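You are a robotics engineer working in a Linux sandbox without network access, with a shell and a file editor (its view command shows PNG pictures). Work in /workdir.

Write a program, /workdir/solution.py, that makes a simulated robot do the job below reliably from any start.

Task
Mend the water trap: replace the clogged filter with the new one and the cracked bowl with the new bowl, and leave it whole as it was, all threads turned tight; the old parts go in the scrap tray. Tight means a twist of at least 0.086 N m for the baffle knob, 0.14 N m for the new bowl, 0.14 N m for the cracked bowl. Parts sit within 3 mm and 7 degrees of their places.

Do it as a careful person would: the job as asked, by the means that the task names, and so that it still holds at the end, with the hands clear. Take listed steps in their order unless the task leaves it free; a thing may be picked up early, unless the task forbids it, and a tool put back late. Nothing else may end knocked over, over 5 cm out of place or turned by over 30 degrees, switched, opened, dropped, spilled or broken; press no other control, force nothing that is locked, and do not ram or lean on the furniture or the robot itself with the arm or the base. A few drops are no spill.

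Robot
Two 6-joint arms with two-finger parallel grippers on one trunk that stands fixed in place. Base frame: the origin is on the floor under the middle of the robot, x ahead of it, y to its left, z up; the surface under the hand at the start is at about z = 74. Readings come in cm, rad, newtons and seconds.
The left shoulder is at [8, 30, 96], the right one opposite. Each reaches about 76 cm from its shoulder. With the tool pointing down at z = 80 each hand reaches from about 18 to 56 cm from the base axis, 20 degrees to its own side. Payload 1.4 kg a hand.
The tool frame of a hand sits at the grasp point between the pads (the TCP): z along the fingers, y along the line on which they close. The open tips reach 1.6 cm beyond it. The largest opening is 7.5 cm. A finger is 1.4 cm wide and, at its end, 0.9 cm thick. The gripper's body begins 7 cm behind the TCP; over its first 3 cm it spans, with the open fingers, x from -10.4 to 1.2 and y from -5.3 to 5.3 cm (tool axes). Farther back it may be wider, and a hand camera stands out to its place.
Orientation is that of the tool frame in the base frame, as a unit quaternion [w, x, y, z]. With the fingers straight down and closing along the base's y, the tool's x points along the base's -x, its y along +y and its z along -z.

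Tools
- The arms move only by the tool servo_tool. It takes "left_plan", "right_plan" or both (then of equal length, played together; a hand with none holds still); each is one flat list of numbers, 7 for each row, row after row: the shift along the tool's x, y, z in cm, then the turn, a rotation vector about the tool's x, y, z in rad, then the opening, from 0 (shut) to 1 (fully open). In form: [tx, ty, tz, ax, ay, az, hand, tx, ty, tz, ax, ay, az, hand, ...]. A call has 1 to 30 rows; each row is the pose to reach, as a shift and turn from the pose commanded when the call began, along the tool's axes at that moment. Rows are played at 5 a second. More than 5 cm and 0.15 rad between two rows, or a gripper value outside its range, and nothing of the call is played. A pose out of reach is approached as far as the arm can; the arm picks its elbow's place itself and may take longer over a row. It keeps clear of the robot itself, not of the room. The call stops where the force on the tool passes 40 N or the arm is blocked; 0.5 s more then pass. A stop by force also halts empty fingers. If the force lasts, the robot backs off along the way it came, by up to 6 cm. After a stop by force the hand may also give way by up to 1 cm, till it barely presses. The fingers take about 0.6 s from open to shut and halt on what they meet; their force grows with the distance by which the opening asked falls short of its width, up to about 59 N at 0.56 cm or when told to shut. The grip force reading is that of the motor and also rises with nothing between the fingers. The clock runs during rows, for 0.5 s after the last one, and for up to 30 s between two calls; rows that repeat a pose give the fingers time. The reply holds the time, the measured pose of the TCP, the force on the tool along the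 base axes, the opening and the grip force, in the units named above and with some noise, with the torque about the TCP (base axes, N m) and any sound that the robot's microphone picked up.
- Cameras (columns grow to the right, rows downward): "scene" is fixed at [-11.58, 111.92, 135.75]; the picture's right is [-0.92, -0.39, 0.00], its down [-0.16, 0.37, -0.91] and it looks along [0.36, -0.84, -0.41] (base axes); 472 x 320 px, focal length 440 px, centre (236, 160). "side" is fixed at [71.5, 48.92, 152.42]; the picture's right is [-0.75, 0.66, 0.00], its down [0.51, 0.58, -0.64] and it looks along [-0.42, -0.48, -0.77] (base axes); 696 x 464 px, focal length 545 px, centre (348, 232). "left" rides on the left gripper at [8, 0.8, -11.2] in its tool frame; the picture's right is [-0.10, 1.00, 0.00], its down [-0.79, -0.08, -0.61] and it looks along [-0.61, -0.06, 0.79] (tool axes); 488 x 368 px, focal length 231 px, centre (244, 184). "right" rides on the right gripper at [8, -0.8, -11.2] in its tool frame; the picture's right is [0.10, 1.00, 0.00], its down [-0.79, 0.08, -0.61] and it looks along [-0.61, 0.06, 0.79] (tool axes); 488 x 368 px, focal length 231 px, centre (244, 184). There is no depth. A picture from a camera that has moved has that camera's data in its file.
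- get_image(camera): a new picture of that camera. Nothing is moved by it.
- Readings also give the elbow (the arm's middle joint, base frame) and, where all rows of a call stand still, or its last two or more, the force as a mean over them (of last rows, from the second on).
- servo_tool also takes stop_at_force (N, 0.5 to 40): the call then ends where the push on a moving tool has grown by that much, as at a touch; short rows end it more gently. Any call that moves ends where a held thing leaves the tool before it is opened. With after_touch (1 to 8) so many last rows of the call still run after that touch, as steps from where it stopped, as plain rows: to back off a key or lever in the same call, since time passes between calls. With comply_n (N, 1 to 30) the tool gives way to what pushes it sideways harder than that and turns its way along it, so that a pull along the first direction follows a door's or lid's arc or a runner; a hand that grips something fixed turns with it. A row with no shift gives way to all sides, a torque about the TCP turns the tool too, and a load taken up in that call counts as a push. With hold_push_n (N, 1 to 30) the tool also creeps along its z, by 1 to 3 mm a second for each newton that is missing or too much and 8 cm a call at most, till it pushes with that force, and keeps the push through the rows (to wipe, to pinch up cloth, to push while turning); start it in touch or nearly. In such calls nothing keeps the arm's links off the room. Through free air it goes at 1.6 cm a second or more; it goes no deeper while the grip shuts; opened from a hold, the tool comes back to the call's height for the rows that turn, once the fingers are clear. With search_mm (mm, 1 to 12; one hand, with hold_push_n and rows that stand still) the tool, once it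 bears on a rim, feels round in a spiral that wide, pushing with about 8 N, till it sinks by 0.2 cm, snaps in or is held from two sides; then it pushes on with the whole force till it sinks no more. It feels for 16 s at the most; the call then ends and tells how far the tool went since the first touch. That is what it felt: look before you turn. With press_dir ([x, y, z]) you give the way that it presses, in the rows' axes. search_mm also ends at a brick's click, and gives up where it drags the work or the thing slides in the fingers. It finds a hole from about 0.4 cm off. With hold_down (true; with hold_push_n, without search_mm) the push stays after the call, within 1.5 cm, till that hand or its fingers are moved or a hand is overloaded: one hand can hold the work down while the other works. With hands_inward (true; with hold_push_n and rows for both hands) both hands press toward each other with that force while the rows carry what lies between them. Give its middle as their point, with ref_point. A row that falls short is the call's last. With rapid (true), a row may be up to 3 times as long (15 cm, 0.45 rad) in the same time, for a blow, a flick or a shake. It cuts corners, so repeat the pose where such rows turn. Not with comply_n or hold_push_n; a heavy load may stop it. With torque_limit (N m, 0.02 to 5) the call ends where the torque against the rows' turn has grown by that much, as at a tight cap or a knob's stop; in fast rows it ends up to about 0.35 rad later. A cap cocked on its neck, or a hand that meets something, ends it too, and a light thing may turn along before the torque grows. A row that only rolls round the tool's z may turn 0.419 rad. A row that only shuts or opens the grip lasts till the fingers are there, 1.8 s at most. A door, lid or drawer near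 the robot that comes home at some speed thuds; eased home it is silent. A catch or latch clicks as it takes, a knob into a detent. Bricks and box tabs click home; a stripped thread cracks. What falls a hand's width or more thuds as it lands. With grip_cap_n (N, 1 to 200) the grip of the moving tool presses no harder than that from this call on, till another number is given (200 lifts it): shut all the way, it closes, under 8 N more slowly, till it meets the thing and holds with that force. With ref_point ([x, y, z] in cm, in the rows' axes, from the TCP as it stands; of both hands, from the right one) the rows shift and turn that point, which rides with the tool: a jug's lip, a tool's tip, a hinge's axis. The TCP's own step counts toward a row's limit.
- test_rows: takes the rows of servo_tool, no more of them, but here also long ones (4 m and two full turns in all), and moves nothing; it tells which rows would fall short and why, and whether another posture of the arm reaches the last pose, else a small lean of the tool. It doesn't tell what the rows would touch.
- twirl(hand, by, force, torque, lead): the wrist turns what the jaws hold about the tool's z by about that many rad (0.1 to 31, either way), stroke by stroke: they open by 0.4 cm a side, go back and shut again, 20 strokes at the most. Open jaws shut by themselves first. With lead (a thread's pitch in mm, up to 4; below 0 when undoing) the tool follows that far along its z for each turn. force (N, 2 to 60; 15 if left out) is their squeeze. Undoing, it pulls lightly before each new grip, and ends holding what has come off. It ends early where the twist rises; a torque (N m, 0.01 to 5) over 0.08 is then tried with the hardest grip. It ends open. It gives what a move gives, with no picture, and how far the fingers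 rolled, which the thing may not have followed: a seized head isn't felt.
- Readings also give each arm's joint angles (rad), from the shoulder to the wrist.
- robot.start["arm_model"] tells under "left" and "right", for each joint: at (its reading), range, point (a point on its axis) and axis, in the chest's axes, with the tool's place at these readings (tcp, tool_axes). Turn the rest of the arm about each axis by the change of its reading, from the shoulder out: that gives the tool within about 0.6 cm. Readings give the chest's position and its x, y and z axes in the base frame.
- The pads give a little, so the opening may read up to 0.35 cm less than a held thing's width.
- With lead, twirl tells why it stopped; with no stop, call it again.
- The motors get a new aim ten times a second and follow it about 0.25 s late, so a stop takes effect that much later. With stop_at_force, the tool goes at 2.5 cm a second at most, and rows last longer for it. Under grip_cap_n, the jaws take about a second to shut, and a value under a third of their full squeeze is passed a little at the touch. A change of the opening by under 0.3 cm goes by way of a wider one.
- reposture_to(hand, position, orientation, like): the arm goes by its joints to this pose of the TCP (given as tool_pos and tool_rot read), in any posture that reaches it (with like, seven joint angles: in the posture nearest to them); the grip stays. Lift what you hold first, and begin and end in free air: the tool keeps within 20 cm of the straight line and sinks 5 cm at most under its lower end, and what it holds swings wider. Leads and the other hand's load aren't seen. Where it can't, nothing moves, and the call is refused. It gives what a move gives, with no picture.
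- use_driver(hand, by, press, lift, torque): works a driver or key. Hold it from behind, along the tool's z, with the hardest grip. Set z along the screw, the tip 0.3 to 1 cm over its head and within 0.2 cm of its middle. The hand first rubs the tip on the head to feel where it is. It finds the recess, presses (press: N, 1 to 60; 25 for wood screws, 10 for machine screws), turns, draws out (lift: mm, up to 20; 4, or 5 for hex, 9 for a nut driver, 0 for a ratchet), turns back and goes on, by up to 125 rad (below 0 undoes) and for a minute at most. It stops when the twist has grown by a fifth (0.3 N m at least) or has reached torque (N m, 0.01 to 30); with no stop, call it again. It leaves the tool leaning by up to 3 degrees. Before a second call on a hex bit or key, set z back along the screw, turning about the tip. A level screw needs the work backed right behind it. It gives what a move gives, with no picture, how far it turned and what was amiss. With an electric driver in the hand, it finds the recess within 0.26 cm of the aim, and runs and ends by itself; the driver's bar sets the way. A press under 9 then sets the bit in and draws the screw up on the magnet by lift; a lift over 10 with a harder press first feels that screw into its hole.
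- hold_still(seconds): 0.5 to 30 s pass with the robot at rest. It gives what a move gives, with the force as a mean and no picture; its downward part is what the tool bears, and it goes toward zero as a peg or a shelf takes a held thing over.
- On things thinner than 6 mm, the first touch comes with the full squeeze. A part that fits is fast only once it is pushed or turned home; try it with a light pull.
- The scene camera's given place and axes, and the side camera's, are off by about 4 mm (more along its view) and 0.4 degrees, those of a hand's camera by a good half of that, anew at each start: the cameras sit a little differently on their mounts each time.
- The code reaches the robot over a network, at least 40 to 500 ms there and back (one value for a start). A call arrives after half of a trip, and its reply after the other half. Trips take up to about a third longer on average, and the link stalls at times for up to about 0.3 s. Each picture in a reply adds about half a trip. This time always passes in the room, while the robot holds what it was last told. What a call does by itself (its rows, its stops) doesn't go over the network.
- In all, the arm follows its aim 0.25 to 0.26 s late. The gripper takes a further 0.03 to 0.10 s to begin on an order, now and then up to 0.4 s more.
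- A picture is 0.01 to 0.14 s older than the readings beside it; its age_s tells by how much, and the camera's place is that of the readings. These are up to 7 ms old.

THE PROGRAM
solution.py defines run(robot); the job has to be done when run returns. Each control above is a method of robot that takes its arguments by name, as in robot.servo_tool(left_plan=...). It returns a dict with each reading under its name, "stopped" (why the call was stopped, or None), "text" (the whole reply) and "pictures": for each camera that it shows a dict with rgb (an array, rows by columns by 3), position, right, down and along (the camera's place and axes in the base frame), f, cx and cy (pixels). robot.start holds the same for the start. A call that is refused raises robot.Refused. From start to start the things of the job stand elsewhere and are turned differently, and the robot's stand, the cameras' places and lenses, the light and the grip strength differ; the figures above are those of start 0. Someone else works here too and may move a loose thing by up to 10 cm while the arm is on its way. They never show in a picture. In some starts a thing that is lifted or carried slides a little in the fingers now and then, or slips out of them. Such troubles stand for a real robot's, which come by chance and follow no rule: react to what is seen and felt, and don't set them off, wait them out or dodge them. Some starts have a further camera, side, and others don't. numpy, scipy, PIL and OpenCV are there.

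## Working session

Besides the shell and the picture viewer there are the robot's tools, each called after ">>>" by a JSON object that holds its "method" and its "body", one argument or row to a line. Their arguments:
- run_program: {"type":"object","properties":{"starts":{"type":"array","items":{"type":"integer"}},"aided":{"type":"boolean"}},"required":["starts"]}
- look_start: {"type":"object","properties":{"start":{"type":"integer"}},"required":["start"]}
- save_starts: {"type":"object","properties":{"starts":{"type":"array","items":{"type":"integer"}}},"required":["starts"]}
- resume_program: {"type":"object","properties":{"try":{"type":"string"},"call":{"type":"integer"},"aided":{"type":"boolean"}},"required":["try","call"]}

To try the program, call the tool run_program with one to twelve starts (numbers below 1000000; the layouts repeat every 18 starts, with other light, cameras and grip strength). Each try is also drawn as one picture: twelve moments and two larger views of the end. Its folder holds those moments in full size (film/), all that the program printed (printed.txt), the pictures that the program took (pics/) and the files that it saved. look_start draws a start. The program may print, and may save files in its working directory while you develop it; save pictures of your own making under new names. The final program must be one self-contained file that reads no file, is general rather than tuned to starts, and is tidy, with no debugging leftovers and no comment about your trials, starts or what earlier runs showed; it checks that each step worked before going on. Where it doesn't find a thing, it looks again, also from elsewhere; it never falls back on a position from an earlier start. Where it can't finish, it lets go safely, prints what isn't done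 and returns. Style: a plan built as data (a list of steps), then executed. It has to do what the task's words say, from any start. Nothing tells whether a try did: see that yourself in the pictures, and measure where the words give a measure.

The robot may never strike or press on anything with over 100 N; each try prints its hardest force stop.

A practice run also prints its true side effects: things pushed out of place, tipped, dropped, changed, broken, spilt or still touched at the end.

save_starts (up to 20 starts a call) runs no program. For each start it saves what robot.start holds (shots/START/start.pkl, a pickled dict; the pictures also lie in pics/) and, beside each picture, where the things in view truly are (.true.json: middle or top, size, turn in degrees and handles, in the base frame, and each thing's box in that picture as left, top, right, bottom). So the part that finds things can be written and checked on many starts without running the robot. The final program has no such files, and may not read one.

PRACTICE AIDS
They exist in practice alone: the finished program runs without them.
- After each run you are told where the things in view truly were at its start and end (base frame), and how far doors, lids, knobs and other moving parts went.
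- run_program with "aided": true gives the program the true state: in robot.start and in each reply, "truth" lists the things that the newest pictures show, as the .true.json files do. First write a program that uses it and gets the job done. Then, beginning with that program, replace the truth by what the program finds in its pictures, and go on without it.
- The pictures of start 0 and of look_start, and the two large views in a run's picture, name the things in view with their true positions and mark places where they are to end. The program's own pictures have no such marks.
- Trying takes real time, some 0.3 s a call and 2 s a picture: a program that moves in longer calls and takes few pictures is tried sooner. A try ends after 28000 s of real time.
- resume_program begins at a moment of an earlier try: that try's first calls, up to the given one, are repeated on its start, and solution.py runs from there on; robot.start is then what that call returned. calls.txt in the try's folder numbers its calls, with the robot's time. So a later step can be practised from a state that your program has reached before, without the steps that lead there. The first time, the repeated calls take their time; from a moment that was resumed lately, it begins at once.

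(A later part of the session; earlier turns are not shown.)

```bash
cd /workdir && cat src/70_trap.py; tail -22 runs/039_start63/log.txt
```

```text
# ---------------------------------------------------------------- work on the trap

class Twist:
    """A hand that turns a threaded part stroke by stroke, following the thread up or down."""

    def __init__(self, arm, part, lean, low, high):
        self.arm, self.kind, self.foot, self.lean = arm, part.kind, part.pose.p, lean
        self.low, self.high, self.middle = low, high, (low + high) / 2

    @property
    def yaw(self):
        return self.middle + wrap(self.arm.yaw - self.middle)

    def tool(self, yaw, climb=0.0):
        return along(self.foot + EZ * climb) @ grip(self.kind, yaw, self.lean)

    def roll(self, yaw, pitch=0.0, **options):
        start = self.yaw
        yaws = np.linspace(start, yaw, int(abs(yaw - start) / 0.1) + 2)[1:]
        done = self.arm.glide([self.tool(y, pitch * (y - start) / (2 * np.pi)) for y in yaws], **options)
        height = self.foot[2] + pitch * (self.yaw - start) / (2 * np.pi)
        self.foot = at_height(self.foot, np.clip(height, self.kind.seat, self.kind.loose))
        return done

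    def wind(self, start, end, force, **options):
        """Grips the part at one yaw and turns it to another. Gives the turns made, and whether the twist rose."""
        arm = self.arm
        if not self.roll(start):
            raise Trouble(f"the {arm.name} hand was stopped beside the trap: {arm.stopped}")
        arm.jaws(0.0, grip_cap_n=force)
        if abs(arm.width - self.kind.width) > 0.6:
            raise Trouble("the fingers missed what they were to turn")
        self.roll(end, self.kind.pitch, **options)
        LOG('   stroke w %.2f' % arm.width, 'rolled %.2f' % (self.yaw - start), self.tool(end).gap_to(arm.pose)[:3], 'lag %.0f' % (1000 * (arm.aim - arm.q)[5]), arm.reply[arm.name + '_ft_torque'])  # DEV
        return abs(self.yaw - start) / (2 * np.pi), "torque" in (arm.stopped or "")

    def release(self):
        self.arm.jaws(self.kind.width + 1.8)

    def stroke(self, start, end, force, **options):
        outcome = self.wind(start, end, force, **options)
        self.release()
        return outcome

    def undo(self, turns, force):
        """Breaks the thread loose with a short, firm stroke and makes the rest of the turns with long ones."""
        if turns > 0.15:
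            turns -= self.stroke(self.middle - 0.4, self.middle + 0.4, force, speed=5.0)[0]
        count = int(np.ceil(2 * np.pi * turns / (self.high - self.low) - 0.1))
        for _ in range(count):
            half = min(np.pi * turns / count, (self.high - self.low) / 2)
            self.stroke(self.middle - half, self.middle + half, max(TWIST_GRIP, force - 15.0))
            self.arm.look()

    def do_up(self, turns):
        """Turns till the part seats, then slowly till the twist is twice what counts as tight. False if never."""
        kind = self.kind
        while turns > 0:
            made, seated = self.stroke(self.high, self.low, TWIST_GRIP, torque_limit=kind.tight)
            turns -= max(made, 0.1)
            self.arm.look()
            if (seated or turns <= 0) and any(
                    self.stroke(self.middle + 0.4, self.middle - 0.4, force, speed=1.5, torque_limit=2 * kind.tight)[1]
                    for force in (kind.force, kind.force + 15.0)):
                return True
        return False

    def rising_yaw(self, near):
        """The yaw nearest to this one at which the hand can rise off the trap."""
        yaws = np.linspace(self.low, self.high, 17)
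        room = self.arm.room(batch([self.tool(yaw, self.kind.rise) for yaw in yaws]))
        return yaws[(np.minimum(room, 0.08) - 0.02 * np.abs(yaws - near)).argmax()]

    def leave(self):
        """The pose over the part that the hand can rise to."""
        self.roll(self.rising_yaw(self.yaw))
        return self.tool(self.yaw, self.kind.rise)


FEELERS = np.array([0.085 * np.sqrt(k) * heading(2.4 * k) for k in range(10)])


class Fitter(Handler):
    """The steps of the repair. Each can be begun again after a mishap."""

    def look_round(self):
        bench = self.bench
        self.find([part for part in (bench.parts["cracked bowl"], bench.tray, bench.parts["new bowl"], bench.parts["new filter"])
                   if part.pose is None])
        for part in (bench.parts["baffle knob"], bench.parts["clogged filter"]):
            part.pose = along(at_height(bench.trap, part.kind.seat))

    def stroke_range(self, part):
        """The arm, the lean and the widest range of yaws with which a part on the trap can be turned."""
        kind, best = part.kind, (0.5, None)
        for arm, lean in itertools.product(self.arms, (0.0, -0.1, -0.2)):
            yaws = arm.bearing(self.bench.trap) + np.arange(-2.2, 2.21, 0.05)
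            tools = along(part.pose.p) @ batch([grip(kind, yaw, lean) for yaw in yaws])
            gap = self.bench.gap(tools.place(hand_points(kind.width + 1.8)), part).min(-1)
            runs, count = ndi.label((arm.room(tools) > 0.07) & (gap > 0.25))
            for run in range(1, count + 1):
                low, high = yaws[runs == run][[0, -1]]
                merit = high - low + 2 * lean - 0.3 * arm.parked - 0.02 * norm(arm.shoulder - tools.p[0]) + 1.0
                if merit > best[0] and high - low > 0.8:
                    best = (merit, (arm, lean, low, high))
        if best[1] is None:
            raise Trouble(f"neither hand has room to turn the {part.name}")
        LOG('strokes', best[1][0].name, best[1][1:])  # DEV
        return best[1]

    def straddle(self, part):
        """Brings the open fingers down round a part on the trap."""
        kind = part.kind
        arm, lean, low, high = self.stroke_range(part)
        twist, yaws = Twist(arm, part, lean, low, high), np.linspace(low, high, 9)
        tools = batch([twist.tool(yaw) for yaw in yaws])
        tool = tools[(ease_of(arm, self.bench, tools, kind.width + 1.8, kind.rise, part) - 0.2 * np.abs(yaws - yaws[4])).argmax()]
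        self.travel(arm, tool.moved(EZ * kind.rise), kind.width + 1.8)
        arm.look()
        self.glide_to(arm, tool.moved(EZ * kind.rise * 0.7))
        self.glide_to(arm, tool)
        arm.look()
        return twist

    def height_on_trap(self, part):
        """How high the foot of a part sits on the trap, or None where it is found elsewhere."""
        if not self.inspect(part):
            part.lose(self.bench.trap)
            self.search(part)
        return part.pose.p[2] if self.bench.on_trap(part) else None

    def unscrew(self, name):
        """Undoes a part's thread and lifts it off; it is not let go once it may be loose."""
        part = self.bench.parts[name]
        kind = part.kind
        for force in (kind.force + 5.0, HARDEST_GRIP):
            height = self.height_on_trap(part)
            if height is None:
                return
            twist = self.straddle(part)
            twist.undo((kind.loose - max(height, kind.seat)) / kind.pitch - 0.35, force)
            if any(self.twist_off(twist, part) for _ in range(3)):
                return
            self.glide_to(twist.arm, twist.leave())
        raise Trouble(f"the {name} does not come loose")

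    def twist_off(self, twist, part):
        """Makes one more stroke and takes the part up. False where its thread still holds."""
        arm = twist.arm
        twist.wind(twist.low, twist.rising_yaw(twist.high), TWIST_GRIP)
        before = self.look(arm)
        pose = arm.pose @ grip(part.kind, 0.0, twist.lean).inverse()
        self.note_hold(arm, part, before.across(part, pose).pose or pose, before)
        if self.comes_free(before):
            self.lift(twist.tool(0.0).p[2] + part.kind.rise)
            return True
        twist.release()
        self.held, part.pose = None, along(twist.foot)
        return False

    def scrap(self, name):
        part, bench = self.bench.parts[name], self.bench
        if bench.tray.pose is None:
            self.search(bench.tray)
        self.locate(part)
        if self.held or not bench.in_tray(part.middle, 0.8):
            self.fetch(part, self.tray_sites)
            self.set_down(self.tray_sites)
        if not bench.in_tray(part.middle, 0.8):
            raise Trouble(f"the {name} is not in the tray")

    def set_aside(self, name):
        part = self.bench.parts[name]
        self.locate(part)
        if self.held or self.bench.on_trap(part):
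            self.fetch(part, self.free_sites)
            self.set_down(self.free_sites)
        if self.bench.on_trap(part):
            raise Trouble(f"the {name} is still on the trap")

    def measure_stud(self):
        if not self.inspect(self.bench.head):
            raise Trouble("the bare stud of the trap is not seen")

    def mount(self, name):
        """Lowers a part over the stud till it rests on the trap."""
        part = self.bench.parts[name]
        kind = part.kind
        self.locate(part)
        if not self.bench.on_trap(part) or part.pose.p[2] > kind.loose + 0.25:
            self.fetch(part, self.trap_sites, kind.lean, kind.leeway)
            self.lower_over_stud()
            self.leave_on_trap()
        height = self.height_on_trap(part)
        if height is None or height > kind.loose + 0.25:
            raise Trouble(f"the {name} did not go onto the trap")

    def insist_on_grip(self):
        """A part that has slid in the fingers is no longer known finely enough for the stud."""
        if self.held.slid:
            raise Trouble(f"the {self.held.part.name} slid in the fingers and needs a new grip")

    def lower_over_stud(self):
        """Takes the held part down to where it rests."""
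        self.insist_on_grip()
        arm, kind, foot = self.held.arm, self.held.part.kind, self.held.inside.p
        R = self.bring_over(self.trap_sites)[1].R
        for height in kind.entries:
            if not any(self.slips_over(at_height(self.bench.trap + feeler, height), R) for feeler in FEELERS):
                raise Trouble(f"the {self.held.part.name} does not go over the stud")
        above = np.inf
        while 0.35 < self.held.pose.p[2] - kind.loose < above - 0.2:
            above = self.held.pose.p[2] - kind.loose
            self.glide_to(arm, Pose(at_height(self.bench.trap, kind.loose + max(above - 0.9, 0.0)) - R @ foot, R), speed=3.0)
            LOG('     down', arm.pose.place(foot) - self.bench.trap)  # DEV

    def slips_over(self, entry, R):
        """Centres the held part's foot over a point and lowers it. False where it comes down on an edge there."""
        self.insist_on_grip()
        arm, foot = self.held.arm, self.held.inside.p
        start = Pose(entry - 0.45 * arm.dip_way(foot)[0] - R @ foot, R)
        if abs(arm.pose.p[2] - start.p[2] - 1.0) > 0.5:
            self.glide_to(arm, start.moved(EZ * 1.0))
        self.glide_to(arm, start, speed=5.0)
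        arm.relax(rest=0)
        for _ in range(2):
            self.sits_still(self.look(arm))
            self.insist_on_grip()
            self.centre(foot, entry)
        for push in (0.55, 1.0):
            if self.held.pose.p[2] > entry[2] - 0.26:
                arm.dip(self.held.pose.p[2] - entry[2] + push, foot)
                LOG('     dipped', arm.pose.place(foot) - entry)  # DEV
        sight = self.look(arm)
        self.sits_still(sight)
        self.insist_on_grip()
        return self.held.pose.p[2] < entry[2] - 0.24 or bool(self.held.part.kind.pitch) and not self.comes_free(sight)

    def centre(self, foot, entry):
        arm = self.held.arm
        for _ in range(10):
            at = arm.pose.place(foot)
            miss = entry - at - arm.dip_way(foot)[0] * (at[2] - entry[2])
            LOG('     miss', miss[:2], 'above %.2f' % (at[2] - entry[2]))  # DEV
            if norm(miss) < 0.05:
                break
            arm.trim(miss, foot)

    def screw_on(self, name):
        part = self.bench.parts[name]
        kind = part.kind
        if not self.bench.on_trap(part):
            raise Trouble(f"the {name} is not on the trap", back=1)
        twist = self.straddle(part)
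        tight = twist.do_up((part.pose.p[2] - kind.seat) / kind.pitch + 2.0)
        part.pose = along(twist.foot)
        self.glide_to(twist.arm, twist.leave())
        height = self.height_on_trap(part)
        if height is None or height > kind.seat + 0.2 or not tight:
            raise Trouble(f"the {name} did not screw down tight", back=1)

    def check_scrap(self):
        """Makes sure that the tray stands where it was and holds both old parts."""
        bench = self.bench
        self.search(bench.tray)
        for name in ("cracked bowl", "clogged filter"):
            self.scrap(name)

    def withdraw(self):
        for arm in self.arms:
            if not arm.parked:
                self.park(arm)
fix right pw 0.83 n 1126 surprise 2 [ 0.01 -0.04  0.  ] [-0.04  0.    0.03]
P  26 hand -14.8 lag 52 torque 0.28 -87.0 -91.0 w 2.43
P  27 hand -15.4 lag 55 torque 0.26 -87.0 -91.0 w 2.43
fix right pw 0.89 n 1146 surprise 1 [ 0.01 -0.01 -0.02] [-0.02 -0.02  0.02]
P  28 hand -16.2 lag 53 torque 0.31 -88.0 -91.0 w 2.43
P  29 hand -16.7 lag 57 torque 0.29 -88.0 -91.0 w 2.43
===== 10 put the new bowl on the trap
SAVED 10 at call 548 t=1268 cpu 107
choose new bowl 5.98 ('right', array([3.2 , 0.5 , 3.75]), array([ 0.,  0., -1.]), 2.2, 0.0)
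travel right [ 3.2  0.5 10.5] yaw 0.5 lift 1 short 0.00
fix right pw 0.77 n 1823 surprise 1 [-0.02  0.03  0.01] [0.11 0.06 0.04]
   confirm new bowl q 0.74 shown 1.00 (array([-0.01, -0.02,  0.07]), 'E[ 0.   -0.03  0.05] t0')
spot scrap tray 0.00 None None
fix right pw 0.82 n 1863 surprise 0 [ 0.02 -0.01 -0.01] [-0.    0.03  0.01]
   confirm new bowl q 0.77 shown 1.00 (array([ 0.01, -0.  ,  0.08]), 'E[-0.   -0.03  0.05] t0')
fix right pw 0.80 n 1535 surprise 2 [ 0.04 -0.03 -0.05] [-0.05 -0.03  0.04]
   confirm new bowl q 0.78 shown 1.00 (array([0.02, 0.  , 0.09]), 'E[ 0.01 -0.02  0.06] t0')
   at the part, miss [ 0.08  0.08 -0.18]
fix right pw 0.83 n 1593 surprise 9 [-0.03 -0.04  0.01] [ 0.02  0.14 -0.05]
   gripped new bowl 4.05
   confirm new bowl q 0.76 shown 1.00 (array([0.01, 0.03, 0.1 ]), 'E[ 0.   -0.02  0.07] t0')
   [558 servo_tool t=1285] stopped in row 9 (right hand): the held thing left the tool; the commanded pose is now the measured one []
```

```bash
cd /workdir && cat src/05_dev.py && tail -8 runs/039_start63/calls.txt | cut -c1-300 && ls runs/039_start63 && tail -20 runs/039_start63/printed.txt | cut -c1-400
```

```text
import pickle, time, os, sys, json, types  # DEV
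import numpy as np  # DEV
np.set_printoptions(precision=2, suppress=True, linewidth=170)  # DEV
RESUME = None  # DEV
DROPS = 0.0  # DEV
def LOG(*a):  # DEV
    with open('log.txt', 'a') as f: print(*a, file=f)  # DEV
def DUMP(name, thing):  # DEV
    with open(name, 'ab') as f: pickle.dump(thing, f)  # DEV
class Tap:  # DEV
    def __init__(s, robot):  # DEV
        s.robot, s.start, s.Refused, s.n, s.truth, s.t, s.known, s.board, s.step = robot, robot.start, robot.Refused, 0, robot.start.get('truth'), 0, {}, None, ''  # DEV
        s.note(s.truth); s.job, s.carried = None, set(); s.rng = np.random.default_rng(int(1000 * np.abs(robot.start['left_joint angles']).sum()))  # DEV
    def drop(s, k):  # DEV
        h = s.job and s.job.held; key = h and h.arm.name + '_plan'  # DEV
        if not h or key not in k or not 9 * 7 <= len(k[key]) <= 26 * 7 or (h.part.name, s.step) in s.carried or s.step in (1, 3): return  # DEV
        s.carried.add((h.part.name, s.step))  # DEV
        if s.rng.uniform() > DROPS: return  # DEV
        P = np.array(k[key]).reshape(-1, 7); r = s.rng.integers(0, len(P) - 2); P = np.vstack([P, P[[-1] * 4]]); P[r:r + 3, 6] = (h.arm.width + 0.8) / 7.5  # DEV
        k[key] = P.ravel().tolist(); LOG('DROPPING', h.part.name, 'row', r, 'of', len(P) - 4)  # DEV
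    def note(s, truth):  # DEV
        for t in truth or []:  # DEV
            if 'centre' in t: s.known[t['name']] = t  # DEV
        if 'repair board' in s.known: s.board = np.array(s.known['repair board']['centre'])  # DEV
    def __getattr__(s, name):  # DEV
        if name.startswith('__'): raise AttributeError(name)  # DEV
        def f(**k):  # DEV
            if DROPS and name == 'servo_tool': s.drop(k)  # DEV
            r = getattr(s.robot, name)(**k); s.n += 1; s.t = r.get('t', s.t)  # DEV
            if r.get('truth') and name == 'get_image': s.truth = r['truth']; s.note(s.truth)  # DEV
            x = [l for l in r['text'].split('\n') if not l.startswith(('left_', 'right_', 'chest', 't:', 'taken', 'stops so far', 'stopped')) and 'joints allow' not in l]  # DEV
            if x or r.get('stopped'): LOG('   [%d %s t=%.0f]' % (s.n, name, s.t), r.get('stopped'), x)  # DEV
            if name != 'get_image': DUMP('calls.pkl', (s.n, name, k, {a: b for a, b in r.items() if a not in ('pictures', 'truth', 'text')}))  # DEV
            return r  # DEV
        return f  # DEV
def KEEP(arm, view, tag=''):  # DEV
    DUMP('views.pkl', dict(n=arm.robot.n, tag=arm.robot.step, hand=arm.name, jpg=cv2.imencode('.jpg', view.rgb.astype(np.uint8), [cv2.IMWRITE_JPEG_QUALITY, 97, cv2.IMWRITE_JPEG_SAMPLING_FACTOR, cv2.IMWRITE_JPEG_SAMPLING_FACTOR_444])[1], f=view.f, centre=view.centre, pose=(view.pose.p, view.pose.R), tool=(view.tool.p, view.tool.R), mount=(arm.mount.p, arm.mount.R), width=arm.width, fixed=view.fixed, truth=arm.robot.truth, q=arm.q, board=arm.calibration.board.copy(), true_board=arm.robot.board))  # DEV
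def MODULE():  # DEV
    m = types.ModuleType(Tap.__module__); m.__dict__.update(globals()); sys.modules[Tap.__module__] = m  # DEV
def STORE(robot, job, k):  # DEV
    MODULE(); robot.step = k; robot.job = job  # DEV
    replies = [a.reply for a in job.arms]  # DEV
    for a in job.arms: a.robot = None; a.reply = {x: y for x, y in a.reply.items() if x != 'pictures'}  # DEV
    pickle.dump((job, k, robot.n, robot.known), open('state_%d_%d.pkl' % (k, robot.n), 'wb'))  # DEV
    for a in job.arms: a.robot = robot  # DEV
    LOG('SAVED', k, 'at call', robot.n, 't=%.0f' % robot.t, 'cpu %.0f' % time.process_time())  # DEV
def RESTORE(robot):  # DEV
    if not RESUME: return None  # DEV
    MODULE(); job, k, robot.n, robot.known = pickle.load(open(RESUME, 'rb')); robot.note(robot.truth)  # DEV
    for a in job.arms: a.robot = robot; a.read(robot.start)  # DEV
    for n, p in Bench().parts.items(): q = job.bench.parts[n]; q.kind, q.shape, q.marks, q.enough = p.kind, p.shape, p.marks, p.enough  # DEV
    return job, k  # DEV
def ERR(job, part, pose):  # DEV
    r = job.arms[0].robot; t = r.known.get({'trap head': 'water trap head'}.get(part.name, part.name))  # DEV
    if not t or r.board is None: return ''  # DEV
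    return 'E%s t%d' % (pose.place(EZ * part.shape.height / 2) - (np.array(t['centre']) - r.board), t['tilt'])  # DEV
553 1277.1 s servo_tool
554 1277.9 s servo_tool
555 1278.1 s get_image
556 1281.3 s servo_tool
557 1281.5 s get_image
558 1285.0 s servo_tool
559 1286.2 s hold_still
560 1287.1 s reposture_to
calls.pkl
calls.txt
film
film.png
log.txt
pics
printed.txt
solution.py
state_0_0.pkl
state_10_548.pkl
state_1_76.pkl
state_2_112.pkl
state_3_157.pkl
state_4_242.pkl
state_5_249.pkl
state_6_267.pkl
state_7_271.pkl
state_8_311.pkl
state_9_347.pkl
views.pkl
  File "solution.py", line 2366, in run
    step.action(f, *step.things)
    ~~~~~~~~~~~^^^^^^^^^^^^^^^^^
  File "solution.py", line 2257, in mount
    self.fetch(part, self.trap_sites, kind.lean, kind.leeway)
    ~~~~~~~~~~^^^^^^^^^^^^^^^^^^^^^^^^^^^^^^^^^^^^^^^^^^^^^^^
  File "solution.py", line 1887, in fetch
    if move and self.pick(part, *move[1]):
                ~~~~~~~~~^^^^^^^^^^^^^^^^
  File "solution.py", line 1985, in pick
    self.lift(tool.p[2] + kind.rise)
    ~~~~~~~~~^^^^^^^^^^^^^^^^^^^^^^^
  File "solution.py", line 1990, in lift
    self.glide_to(arm, Pose(at_height(arm.pose.p, height), arm.pose.R), speed=5.0)
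    ~~~~~~~~~~~~~^^^^^^^^^^^^^^^^^^^^^^^^^^^^^^^^^^^^^^^^^^^^^^^^^^^^^^^^^^^^^^^^^
  File "solution.py", line 1593, in glide_to
    raise Trouble(f"the {arm.name} hand was stopped near {np.round(goal.p, 1)}: {arm.stopped}")
<run_path>.Trouble: the right hand was stopped near [3.1 0.4 9.8]: stopped in row 9 (right hand): the held thing left the tool; the commanded pose is now the measured one
```

```bash
cd /workdir && cat src/40_things.py
```

```text
# ---------------------------------------------------------------- the things on the bench

@dataclass
class Kind:
    """How a part is gripped and where it belongs. Pinch counts from its foot, other heights from the board.

    On the trap its foot has to slip over an edge at each of the entries, rests at loose, and is home at seat.
    It is put there with the lean, give or take the leeway. Lying on its side, its axis falls by slope, and a
    grip with the righting lean can stand it up.
    """
    width: float
    pinch: float
    rise: float
    entries: tuple
    loose: float
    seat: float
    pitch: float = 0.0
    tight: float = 0.0
    force: float = 0.0
    lean: float = 0.3
    leeway: float = 0.35
    slope: float = 0.0
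    righting: float = 0.85


STUD_TOP = 7.5
BOWL = Kind(width=4.05, pinch=2.9, rise=6.0, entries=(8.0, 3.9), loose=3.4, seat=3.0,
            pitch=0.2, tight=0.14, force=22.0, lean=0.0, leeway=np.pi, slope=0.03)
KNOB = Kind(width=2.55, pinch=1.0, rise=4.0, entries=(STUD_TOP,), loose=7.2, seat=6.6,
            pitch=0.1, tight=0.086, force=35.0, righting=0.7)
FILTER = Kind(width=1.85, pinch=1.4, rise=4.5, entries=(STUD_TOP,), loose=4.2, seat=4.2)


def bowl_shape(wall, dome):
    return Round((0.0, 1.85, "black"), (0.0, 2.2, "black"), (1.0, 2.2, "black"), (1.12, 2.09, wall),
                 (5.2, 2.07, wall), (5.5, 1.97, dome), (5.8, 1.66, dome), (6.1, 1.1, dome),
                 (6.35, 0.36, "amber"), (7.15, 0.34, "amber"), (7.15, 0.0))


def filter_shape(side, end):
    return Round((0.0, 0.33, end), (0.0, 0.95, side), (2.4, 0.95, end), (2.4, 0.33))


BOSS_HEIGHT, BOSS_RADIUS = 0.37, 0.68
KNOB_SHAPE = Round((0.0, 0.3, "blue"), (0.0, BOSS_RADIUS, "blue"), (BOSS_HEIGHT, BOSS_RADIUS, "blue"),
                   (BOSS_HEIGHT, 1.26, "blue"), (1.39, 1.28, "blue"), (1.39, 0.31))
HEAD = Round((3.0, 0.0, None), (3.0, 1.76, "pale"), (3.88, 1.76, "pale"), (3.88, 1.46, "black"), (3.88, 1.1, None),
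             (4.2, 0.95, None), (4.2, 0.27, "amber"), (7.4, 0.28, "amber"), (STUD_TOP, 0.2, "amber"), (STUD_TOP, 0.0))
HEAD_RINGS = ((0.0, 4.0), (2.6, 4.0), (3.0, 2.8), (3.0, 1.8), (4.0, 1.8), (4.0, 1.0), (4.2, 1.0), (4.2, 0.3), (STUD_TOP, 0.3))
NEST_HALF = np.array([3.4, 3.4, 1.1])
TRAY_HALF = np.array([7.5, 5.5, 2.5])
TRAY_FLOOR = 0.4
LEAFLET_FOOT, LEAFLET_SLOPE = 18.0, 0.55
TABLE_SPAN = np.array([-32.0, 19.0])


@dataclass
class Part:
    """A thing on the bench, seen where a match has enough quality.

    Each of its marks catches the eye: a shade, its height and its radius (below 0 for a hole).
    """
    name: str
    shape: object
    enough: float
    marks: list = None
    kind: Kind = None
    pose: Pose = None
    last_place: np.ndarray = None
    may_have_tumbled: bool = False

    def lose(self, place):
        self.pose, self.last_place = None, place

    @property
    def middle(self):
        return self.pose.place(EZ * self.shape.height / 2)

    @property
    def upright(self):
        return self.pose.axis[2] > 0.95

    @property
    def lying(self):
        return abs(self.pose.axis[2]) < 0.7


class Bench:
    """What is known of the things in the world, and how far points are from them."""

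    def __init__(self):
        self.head = Part("trap head", HEAD, 0.35)
        self.tray = Part("scrap tray", Box(TRAY_HALF[:2] - 0.06, (0.2, 2.4), "red"), 0.42, [("red", 1.2, 5.0)])
        self.parts = {part.name: part for part in (
            Part("cracked bowl", bowl_shape("smoky", "amber"), 0.38, [("amber", 5.0, 2.0)], BOWL),
            Part("baffle knob", KNOB_SHAPE, 0.45, [("blue", 0.9, 1.3)], KNOB),
            Part("clogged filter", filter_shape("brown", "brown"), 0.42, [("brown", 1.2, 1.0)], FILTER),
            Part("new filter", filter_shape("pale", "white"), 0.55, [("white", 2.4, -0.4), ("white", 1.5, 0.9)], FILTER),
            Part("new bowl", bowl_shape("clear", "clear"), 0.38, [("amber", 6.7, 0.4), ("black", 0.5, 1.8)], BOWL))}

    @property
    def trap(self):
        return self.head.pose.p

    def in_tray(self, point, margin=0.0):
        return self.tray.pose is not None and bool(np.all(np.abs(self.tray.pose.local(point)[:2]) < TRAY_HALF[:2] - margin))

    def on_trap(self, part, pose=None):
        pose = pose or part.pose
        return pose is not None and self.head.pose is not None and norm((pose.p - self.trap)[:2]) < 0.8 and pose.p[2] > 2.5

    def loose_things(self):
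        """The things that someone may have moved."""
        parts = [part for part in self.parts.values() if part.pose is not None and not self.on_trap(part)]
        return [self.tray] + [part for part in parts if not self.in_tray(part.middle)]

    def level(self, point, part=None):
        """The height of what a thing at this place would stand on."""
        if part is self.parts["cracked bowl"] and self.head.pose is None:
            return BOWL.seat
        if self.in_tray(point) and part is not self.tray:
            return self.tray.pose.p[2] + TRAY_FLOOR
        return 0.0 if np.all(np.abs(point[:2]) < BOARD_HALF) else TABLE_Z

    def resting(self, part, pose):
        """The nearest pose in which a part stands or lies on what is under it."""
        middle = pose.place(EZ * part.shape.height / 2)
        if part is self.tray:
            return Pose(at_height(middle, self.level(middle, part)), turn(EZ * np.arctan2(pose.R[1, 0], pose.R[0, 0])))
        if self.on_trap(part, pose):
            return along(middle - EZ * part.shape.height / 2)
        if abs(pose.axis[2]) > 0.7:
            axis, height = unit(pose.axis * EZ), part.shape.height / 2
        else:
            axis = unit(unit(at_height(pose.axis, 0.0)) - EZ * part.kind.slope)
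            height = part.shape.radius - 2.6 * part.kind.slope
        return along(at_height(middle, self.level(middle, part) + height) - axis * part.shape.height / 2, axis)

    def tips(self, without=None):
        """The tops of things; the thin ones could pass between the points that stand for a hand."""
        return [part.pose.place(EZ * part.shape.rings[-1][0]) for part in (self.head, *self.parts.values())
                if part.pose is not None and part is not without]

    def floor_gap(self, points):
        """How high points are over the floor that lies under them or close beside."""
        floor = np.where(np.all(np.abs(points[..., :2]) < BOARD_HALF + 0.65, -1), 0.0, TABLE_Z)
        if self.tray.pose is not None:
            in_tray = np.all(np.abs(self.tray.pose.local(points)[..., :2]) < TRAY_HALF[:2], -1)
            floor = np.where(in_tray, self.tray.pose.p[2] + TRAY_FLOOR, floor)
        return points[..., 2] - floor

    def gap(self, points, without=None):
        gaps = [LEAFLET_FOOT + LEAFLET_SLOPE * points[..., 2] - points[..., 0]]
        if self.head.pose is not None and without is not self.head:
            gaps.append(box_distance(points - self.trap, NEST_HALF))
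            gaps.append(ring_distance(points, along(self.trap), HEAD_RINGS))
        if self.tray.pose is not None and without is not self.tray:
            y = self.tray.pose.local(points)
            gaps.append(outside(np.abs(box_distance(y, TRAY_HALF[:2]) + 0.2) - 0.2, y[..., 2] - TRAY_HALF[2]))
        gaps += [ring_distance(points, part.pose, part.shape.rings) for part in self.parts.values()
                 if part.pose is not None and part is not without]
        return np.min(gaps, 0)


# ---------------------------------------------------------------- grips

PINCH = np.array([-0.15, 0.0, 0.85])
SPINS = np.arange(24) * np.pi / 12
# Leans are against the part's axis; the larger ones serve for parts that lie or stand on their heads.
LEANS = np.array([0.0, 0.3, 0.55, 0.7, 0.85, -0.3, -0.55, -0.75, -0.88,
                  1.2, np.pi / 2, 1.87, 2.27, -1.27, -np.pi / 2, -1.95, -2.3])
# Slices through a finger from the tip back: z, how far it reaches along -x, and its thickness.
FINGER_SLICES = ((1.6, 0.7, 0.6), (1.25, 1.25, 0.7), (0.3, 2.4, 0.8), (-0.6, 4.4, 0.9), (-1.5, 6.2, 1.1),
                 (-2.3, 6.6, 1.4), (-3.3, 7.4, 2.0), (-4.2, 8.6, 2.5), (-5.2, 10.2, 3.0))
FINGER_POINTS = np.array([[x, y, z] for z, back, thick in FINGER_SLICES for y in (0.0, thick / 2, thick)
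                          for x in np.linspace(0.55, -back, int(back / 1.2) + 2)])
BODY_POINTS = np.array([*itertools.product(np.linspace(-10.8, 1.6, 7), np.linspace(-6.0, 6.0, 7), [-6.4]),
                        *itertools.product((-8.8, -7.3, -5.8), (-2.4, -0.8, 0.8, 2.4), [-4.2]),
                        *itertools.product((-11.0, -4.4, 2.0), (-6.5, 0.0, 6.5), (-10.5,)),
                        *itertools.product((-10.0, 1.0), (-4.0, 4.0), (-15.0, -20.0)),
                        *[[x, y, z] for x, z in ((5.8, -11.8), (10.0, -9.4), (11.5, -11.7)) for y in (-2.6, 0.0, 2.6)]])
BODY_BOXES = (((-4.6, 0.0, -13.4), (6.2, 6.0, 7.0)), ((6.5, 0.0, -12.8), (5.0, 2.6, 3.0)))
SIGHT_RAYS = np.array([[u, v, 1.0] for u in (-0.9, -0.45, 0.0, 0.45, 0.9) for v in (-0.7, -0.45, -0.2)])


@dataclass
class Manner:
    """A way to go for a part: the jaws wider than it by spare, so far from other things, and at most so much higher than usual."""
    spare: float
    margin: float
    higher: float
    cost: float
    cant: float = 0.0


MANNERS = (Manner(2.2, 0.3, 0.35, 0.0), Manner(1.3, 0.1, 0.65, 2.5),
           Manner(1.8, 0.2, 0.65, 1.0, 0.12), Manner(1.8, 0.2, 0.65, 1.0, -0.12))


def hand_points(opening):
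    finger = FINGER_POINTS + EY * opening / 2
    return np.vstack([finger, finger * [1, -1, 1], BODY_POINTS])


def reversed_at(pose, height):
    """The pose of a round part turned end for end about the point at this height on its axis."""
    return along(pose.place(EZ * 2 * height), -pose.axis)


def grip(kind, spin, lean, cant=0.0):
    """The tool in the frame of the part that it pinches; canted jaws square the part up as they shut."""
    R = hand_pose(np.zeros(3), spin, lean).R @ turn(EX * cant)
    return Pose(EZ * kind.pinch - R @ PINCH, R)


def clearance(bench, tools, opening, without):
    """How far the hand is from the nearest thing in each of these poses."""
    tips = tools.inverse().place(bench.tips(without))
    gaps = [box_distance(tips - centre, half) - 0.3 for centre, half in BODY_BOXES]
    return np.hstack([bench.gap(tools.place(hand_points(opening)), without), *gaps]).min(-1)


def ease_of(arm, bench, tools, opening, rise, without=None, margin=0.3):
    """How well the hand can come down to each of these poses and go up again; -inf where it cannot."""
    merit = np.full(len(tools.p), -np.inf)
    k = np.nonzero((np.abs(tools.R[:, 2, 1]) < 0.15) & (tools.axis[:, 2] < -0.6))[0]
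    k = k[bench.floor_gap(tools[k].place(hand_points(opening))).min(-1) > 0.08]
    if not len(k):
        return merit
    tools = tools[k]
    gap = np.min([clearance(bench, tools.moved(EZ * h), opening, without) for h in (0.0, rise / 2, rise)], 0)
    room = np.minimum(arm.room(tools), arm.room(tools.moved(EZ * rise)))
    camera = tools @ arm.mount
    rays = SIGHT_RAYS @ transposed(camera.R)
    ground = camera.p[:, None] + rays * camera.p[:, None, 2:] / np.maximum(-rays[..., 2:], 0.3)
    sight = (np.all(np.abs(ground[..., :2]) < BOARD_HALF - 1, -1) & (rays[..., 2] < -0.3)).mean(1)
    good = ramp(gap, 0.0, 1.2) + ramp(room, 0.0, 0.2) + ramp(sight, 0.0, 0.5) - 1.5 * ramp(room, 0.05, 0.0)
    merit[k] = np.where((gap > margin) & (room > margin / 10), good, -np.inf)
    return merit


def pinched(part, inside):
    """The pose of a round part in the hand, squared up by the pads and spun so that its y is the tool's."""
    axis, half = unit(inside.axis * [1, 0, 1]), part.shape.height / 2
    return Pose(inside.place(EZ * half) - axis * half, np.column_stack([np.cross(EY, axis), EY, axis]))


def sight_of(arm, bench, part, middle, tools):
    """How well the camera sees a part from each of these poses, from 0 to 1: past other things, and from above."""
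    eyes = (tools @ arm.mount).p
    free = bench.gap(middle + (eyes - middle)[:, None] * np.linspace(0.2, 1.0, 12)[:, None], part).min(-1)
    return ramp(free, -0.3, 0.7) * ramp(unit(eyes - middle)[:, 2], -0.4, 0.6)


def grasps(arm, bench, part, pose, manner):
    """All grips of this manner on a part with this pose, and their merits by lean and spin."""
    kind = part.kind
    opening = kind.width + manner.spare
    tools = pose @ batch([grip(kind, spin, lean, manner.cant) for lean in LEANS for spin in SPINS])
    low = bench.floor_gap(tools.place(hand_points(opening))).min(-1)
    tools = tools.moved(EZ * np.clip(0.22 - low, 0.0, manner.higher if pose.axis[2] > -0.7 else 0.9)[:, None])
    merit = ease_of(arm, bench, tools, opening, kind.rise, part, manner.margin) - manner.cost
    k = np.isfinite(merit)
    for height in (0.0, 0.7 * kind.rise) * bool(k.any()):
        merit[k] -= 2 * (1 - sight_of(arm, bench, part, pose.place(EZ * part.shape.height / 2), tools[k].moved(EZ * height)))
    return tools, merit.reshape(len(LEANS), -1)


def placings(arm, bench, part, site, inside, held=False):
    """The best tool pose that brings a part with this pose in the hand to a site, and its merit.

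    On the bench it may be set down a little tipped; once it is held, any way that gets it down will do.
    """
    kind, tips = part.kind, np.zeros(1)
    if not bench.on_trap(part, site):
        tips = np.array([0.0, 0.25, -0.25] + [0.6, -0.6, 1.1, -1.1] * held)
    stands = site @ batch([Pose(np.zeros(3), turn(EZ * spin) @ turn(EY * tip)) for tip in tips for spin in SPINS])
    lowest = stands.place(ring_points(part.shape.rings, len(SPINS)))[..., 2].min(-1)
    tools = stands.moved(EZ * (lowest[0] - lowest)[:, None]) @ inside.inverse()
    drop = np.clip(0.13 - bench.floor_gap(tools.place(hand_points(kind.width + 1.6))).min(-1), 0.0, 1.5 if held else 0.1)
    tools = tools.moved(EZ * drop[:, None])
    merit = ease_of(arm, bench, tools, kind.width + 1.6, kind.rise, part, 0.1 if held else 0.3)
    merit -= 40 * np.repeat(tips, len(SPINS)) ** 2 + 3 * drop + 0.1 * np.abs(wrap(yaw_of(tools) - arm.yaw))
    return tools[merit.argmax()], merit.max()
```

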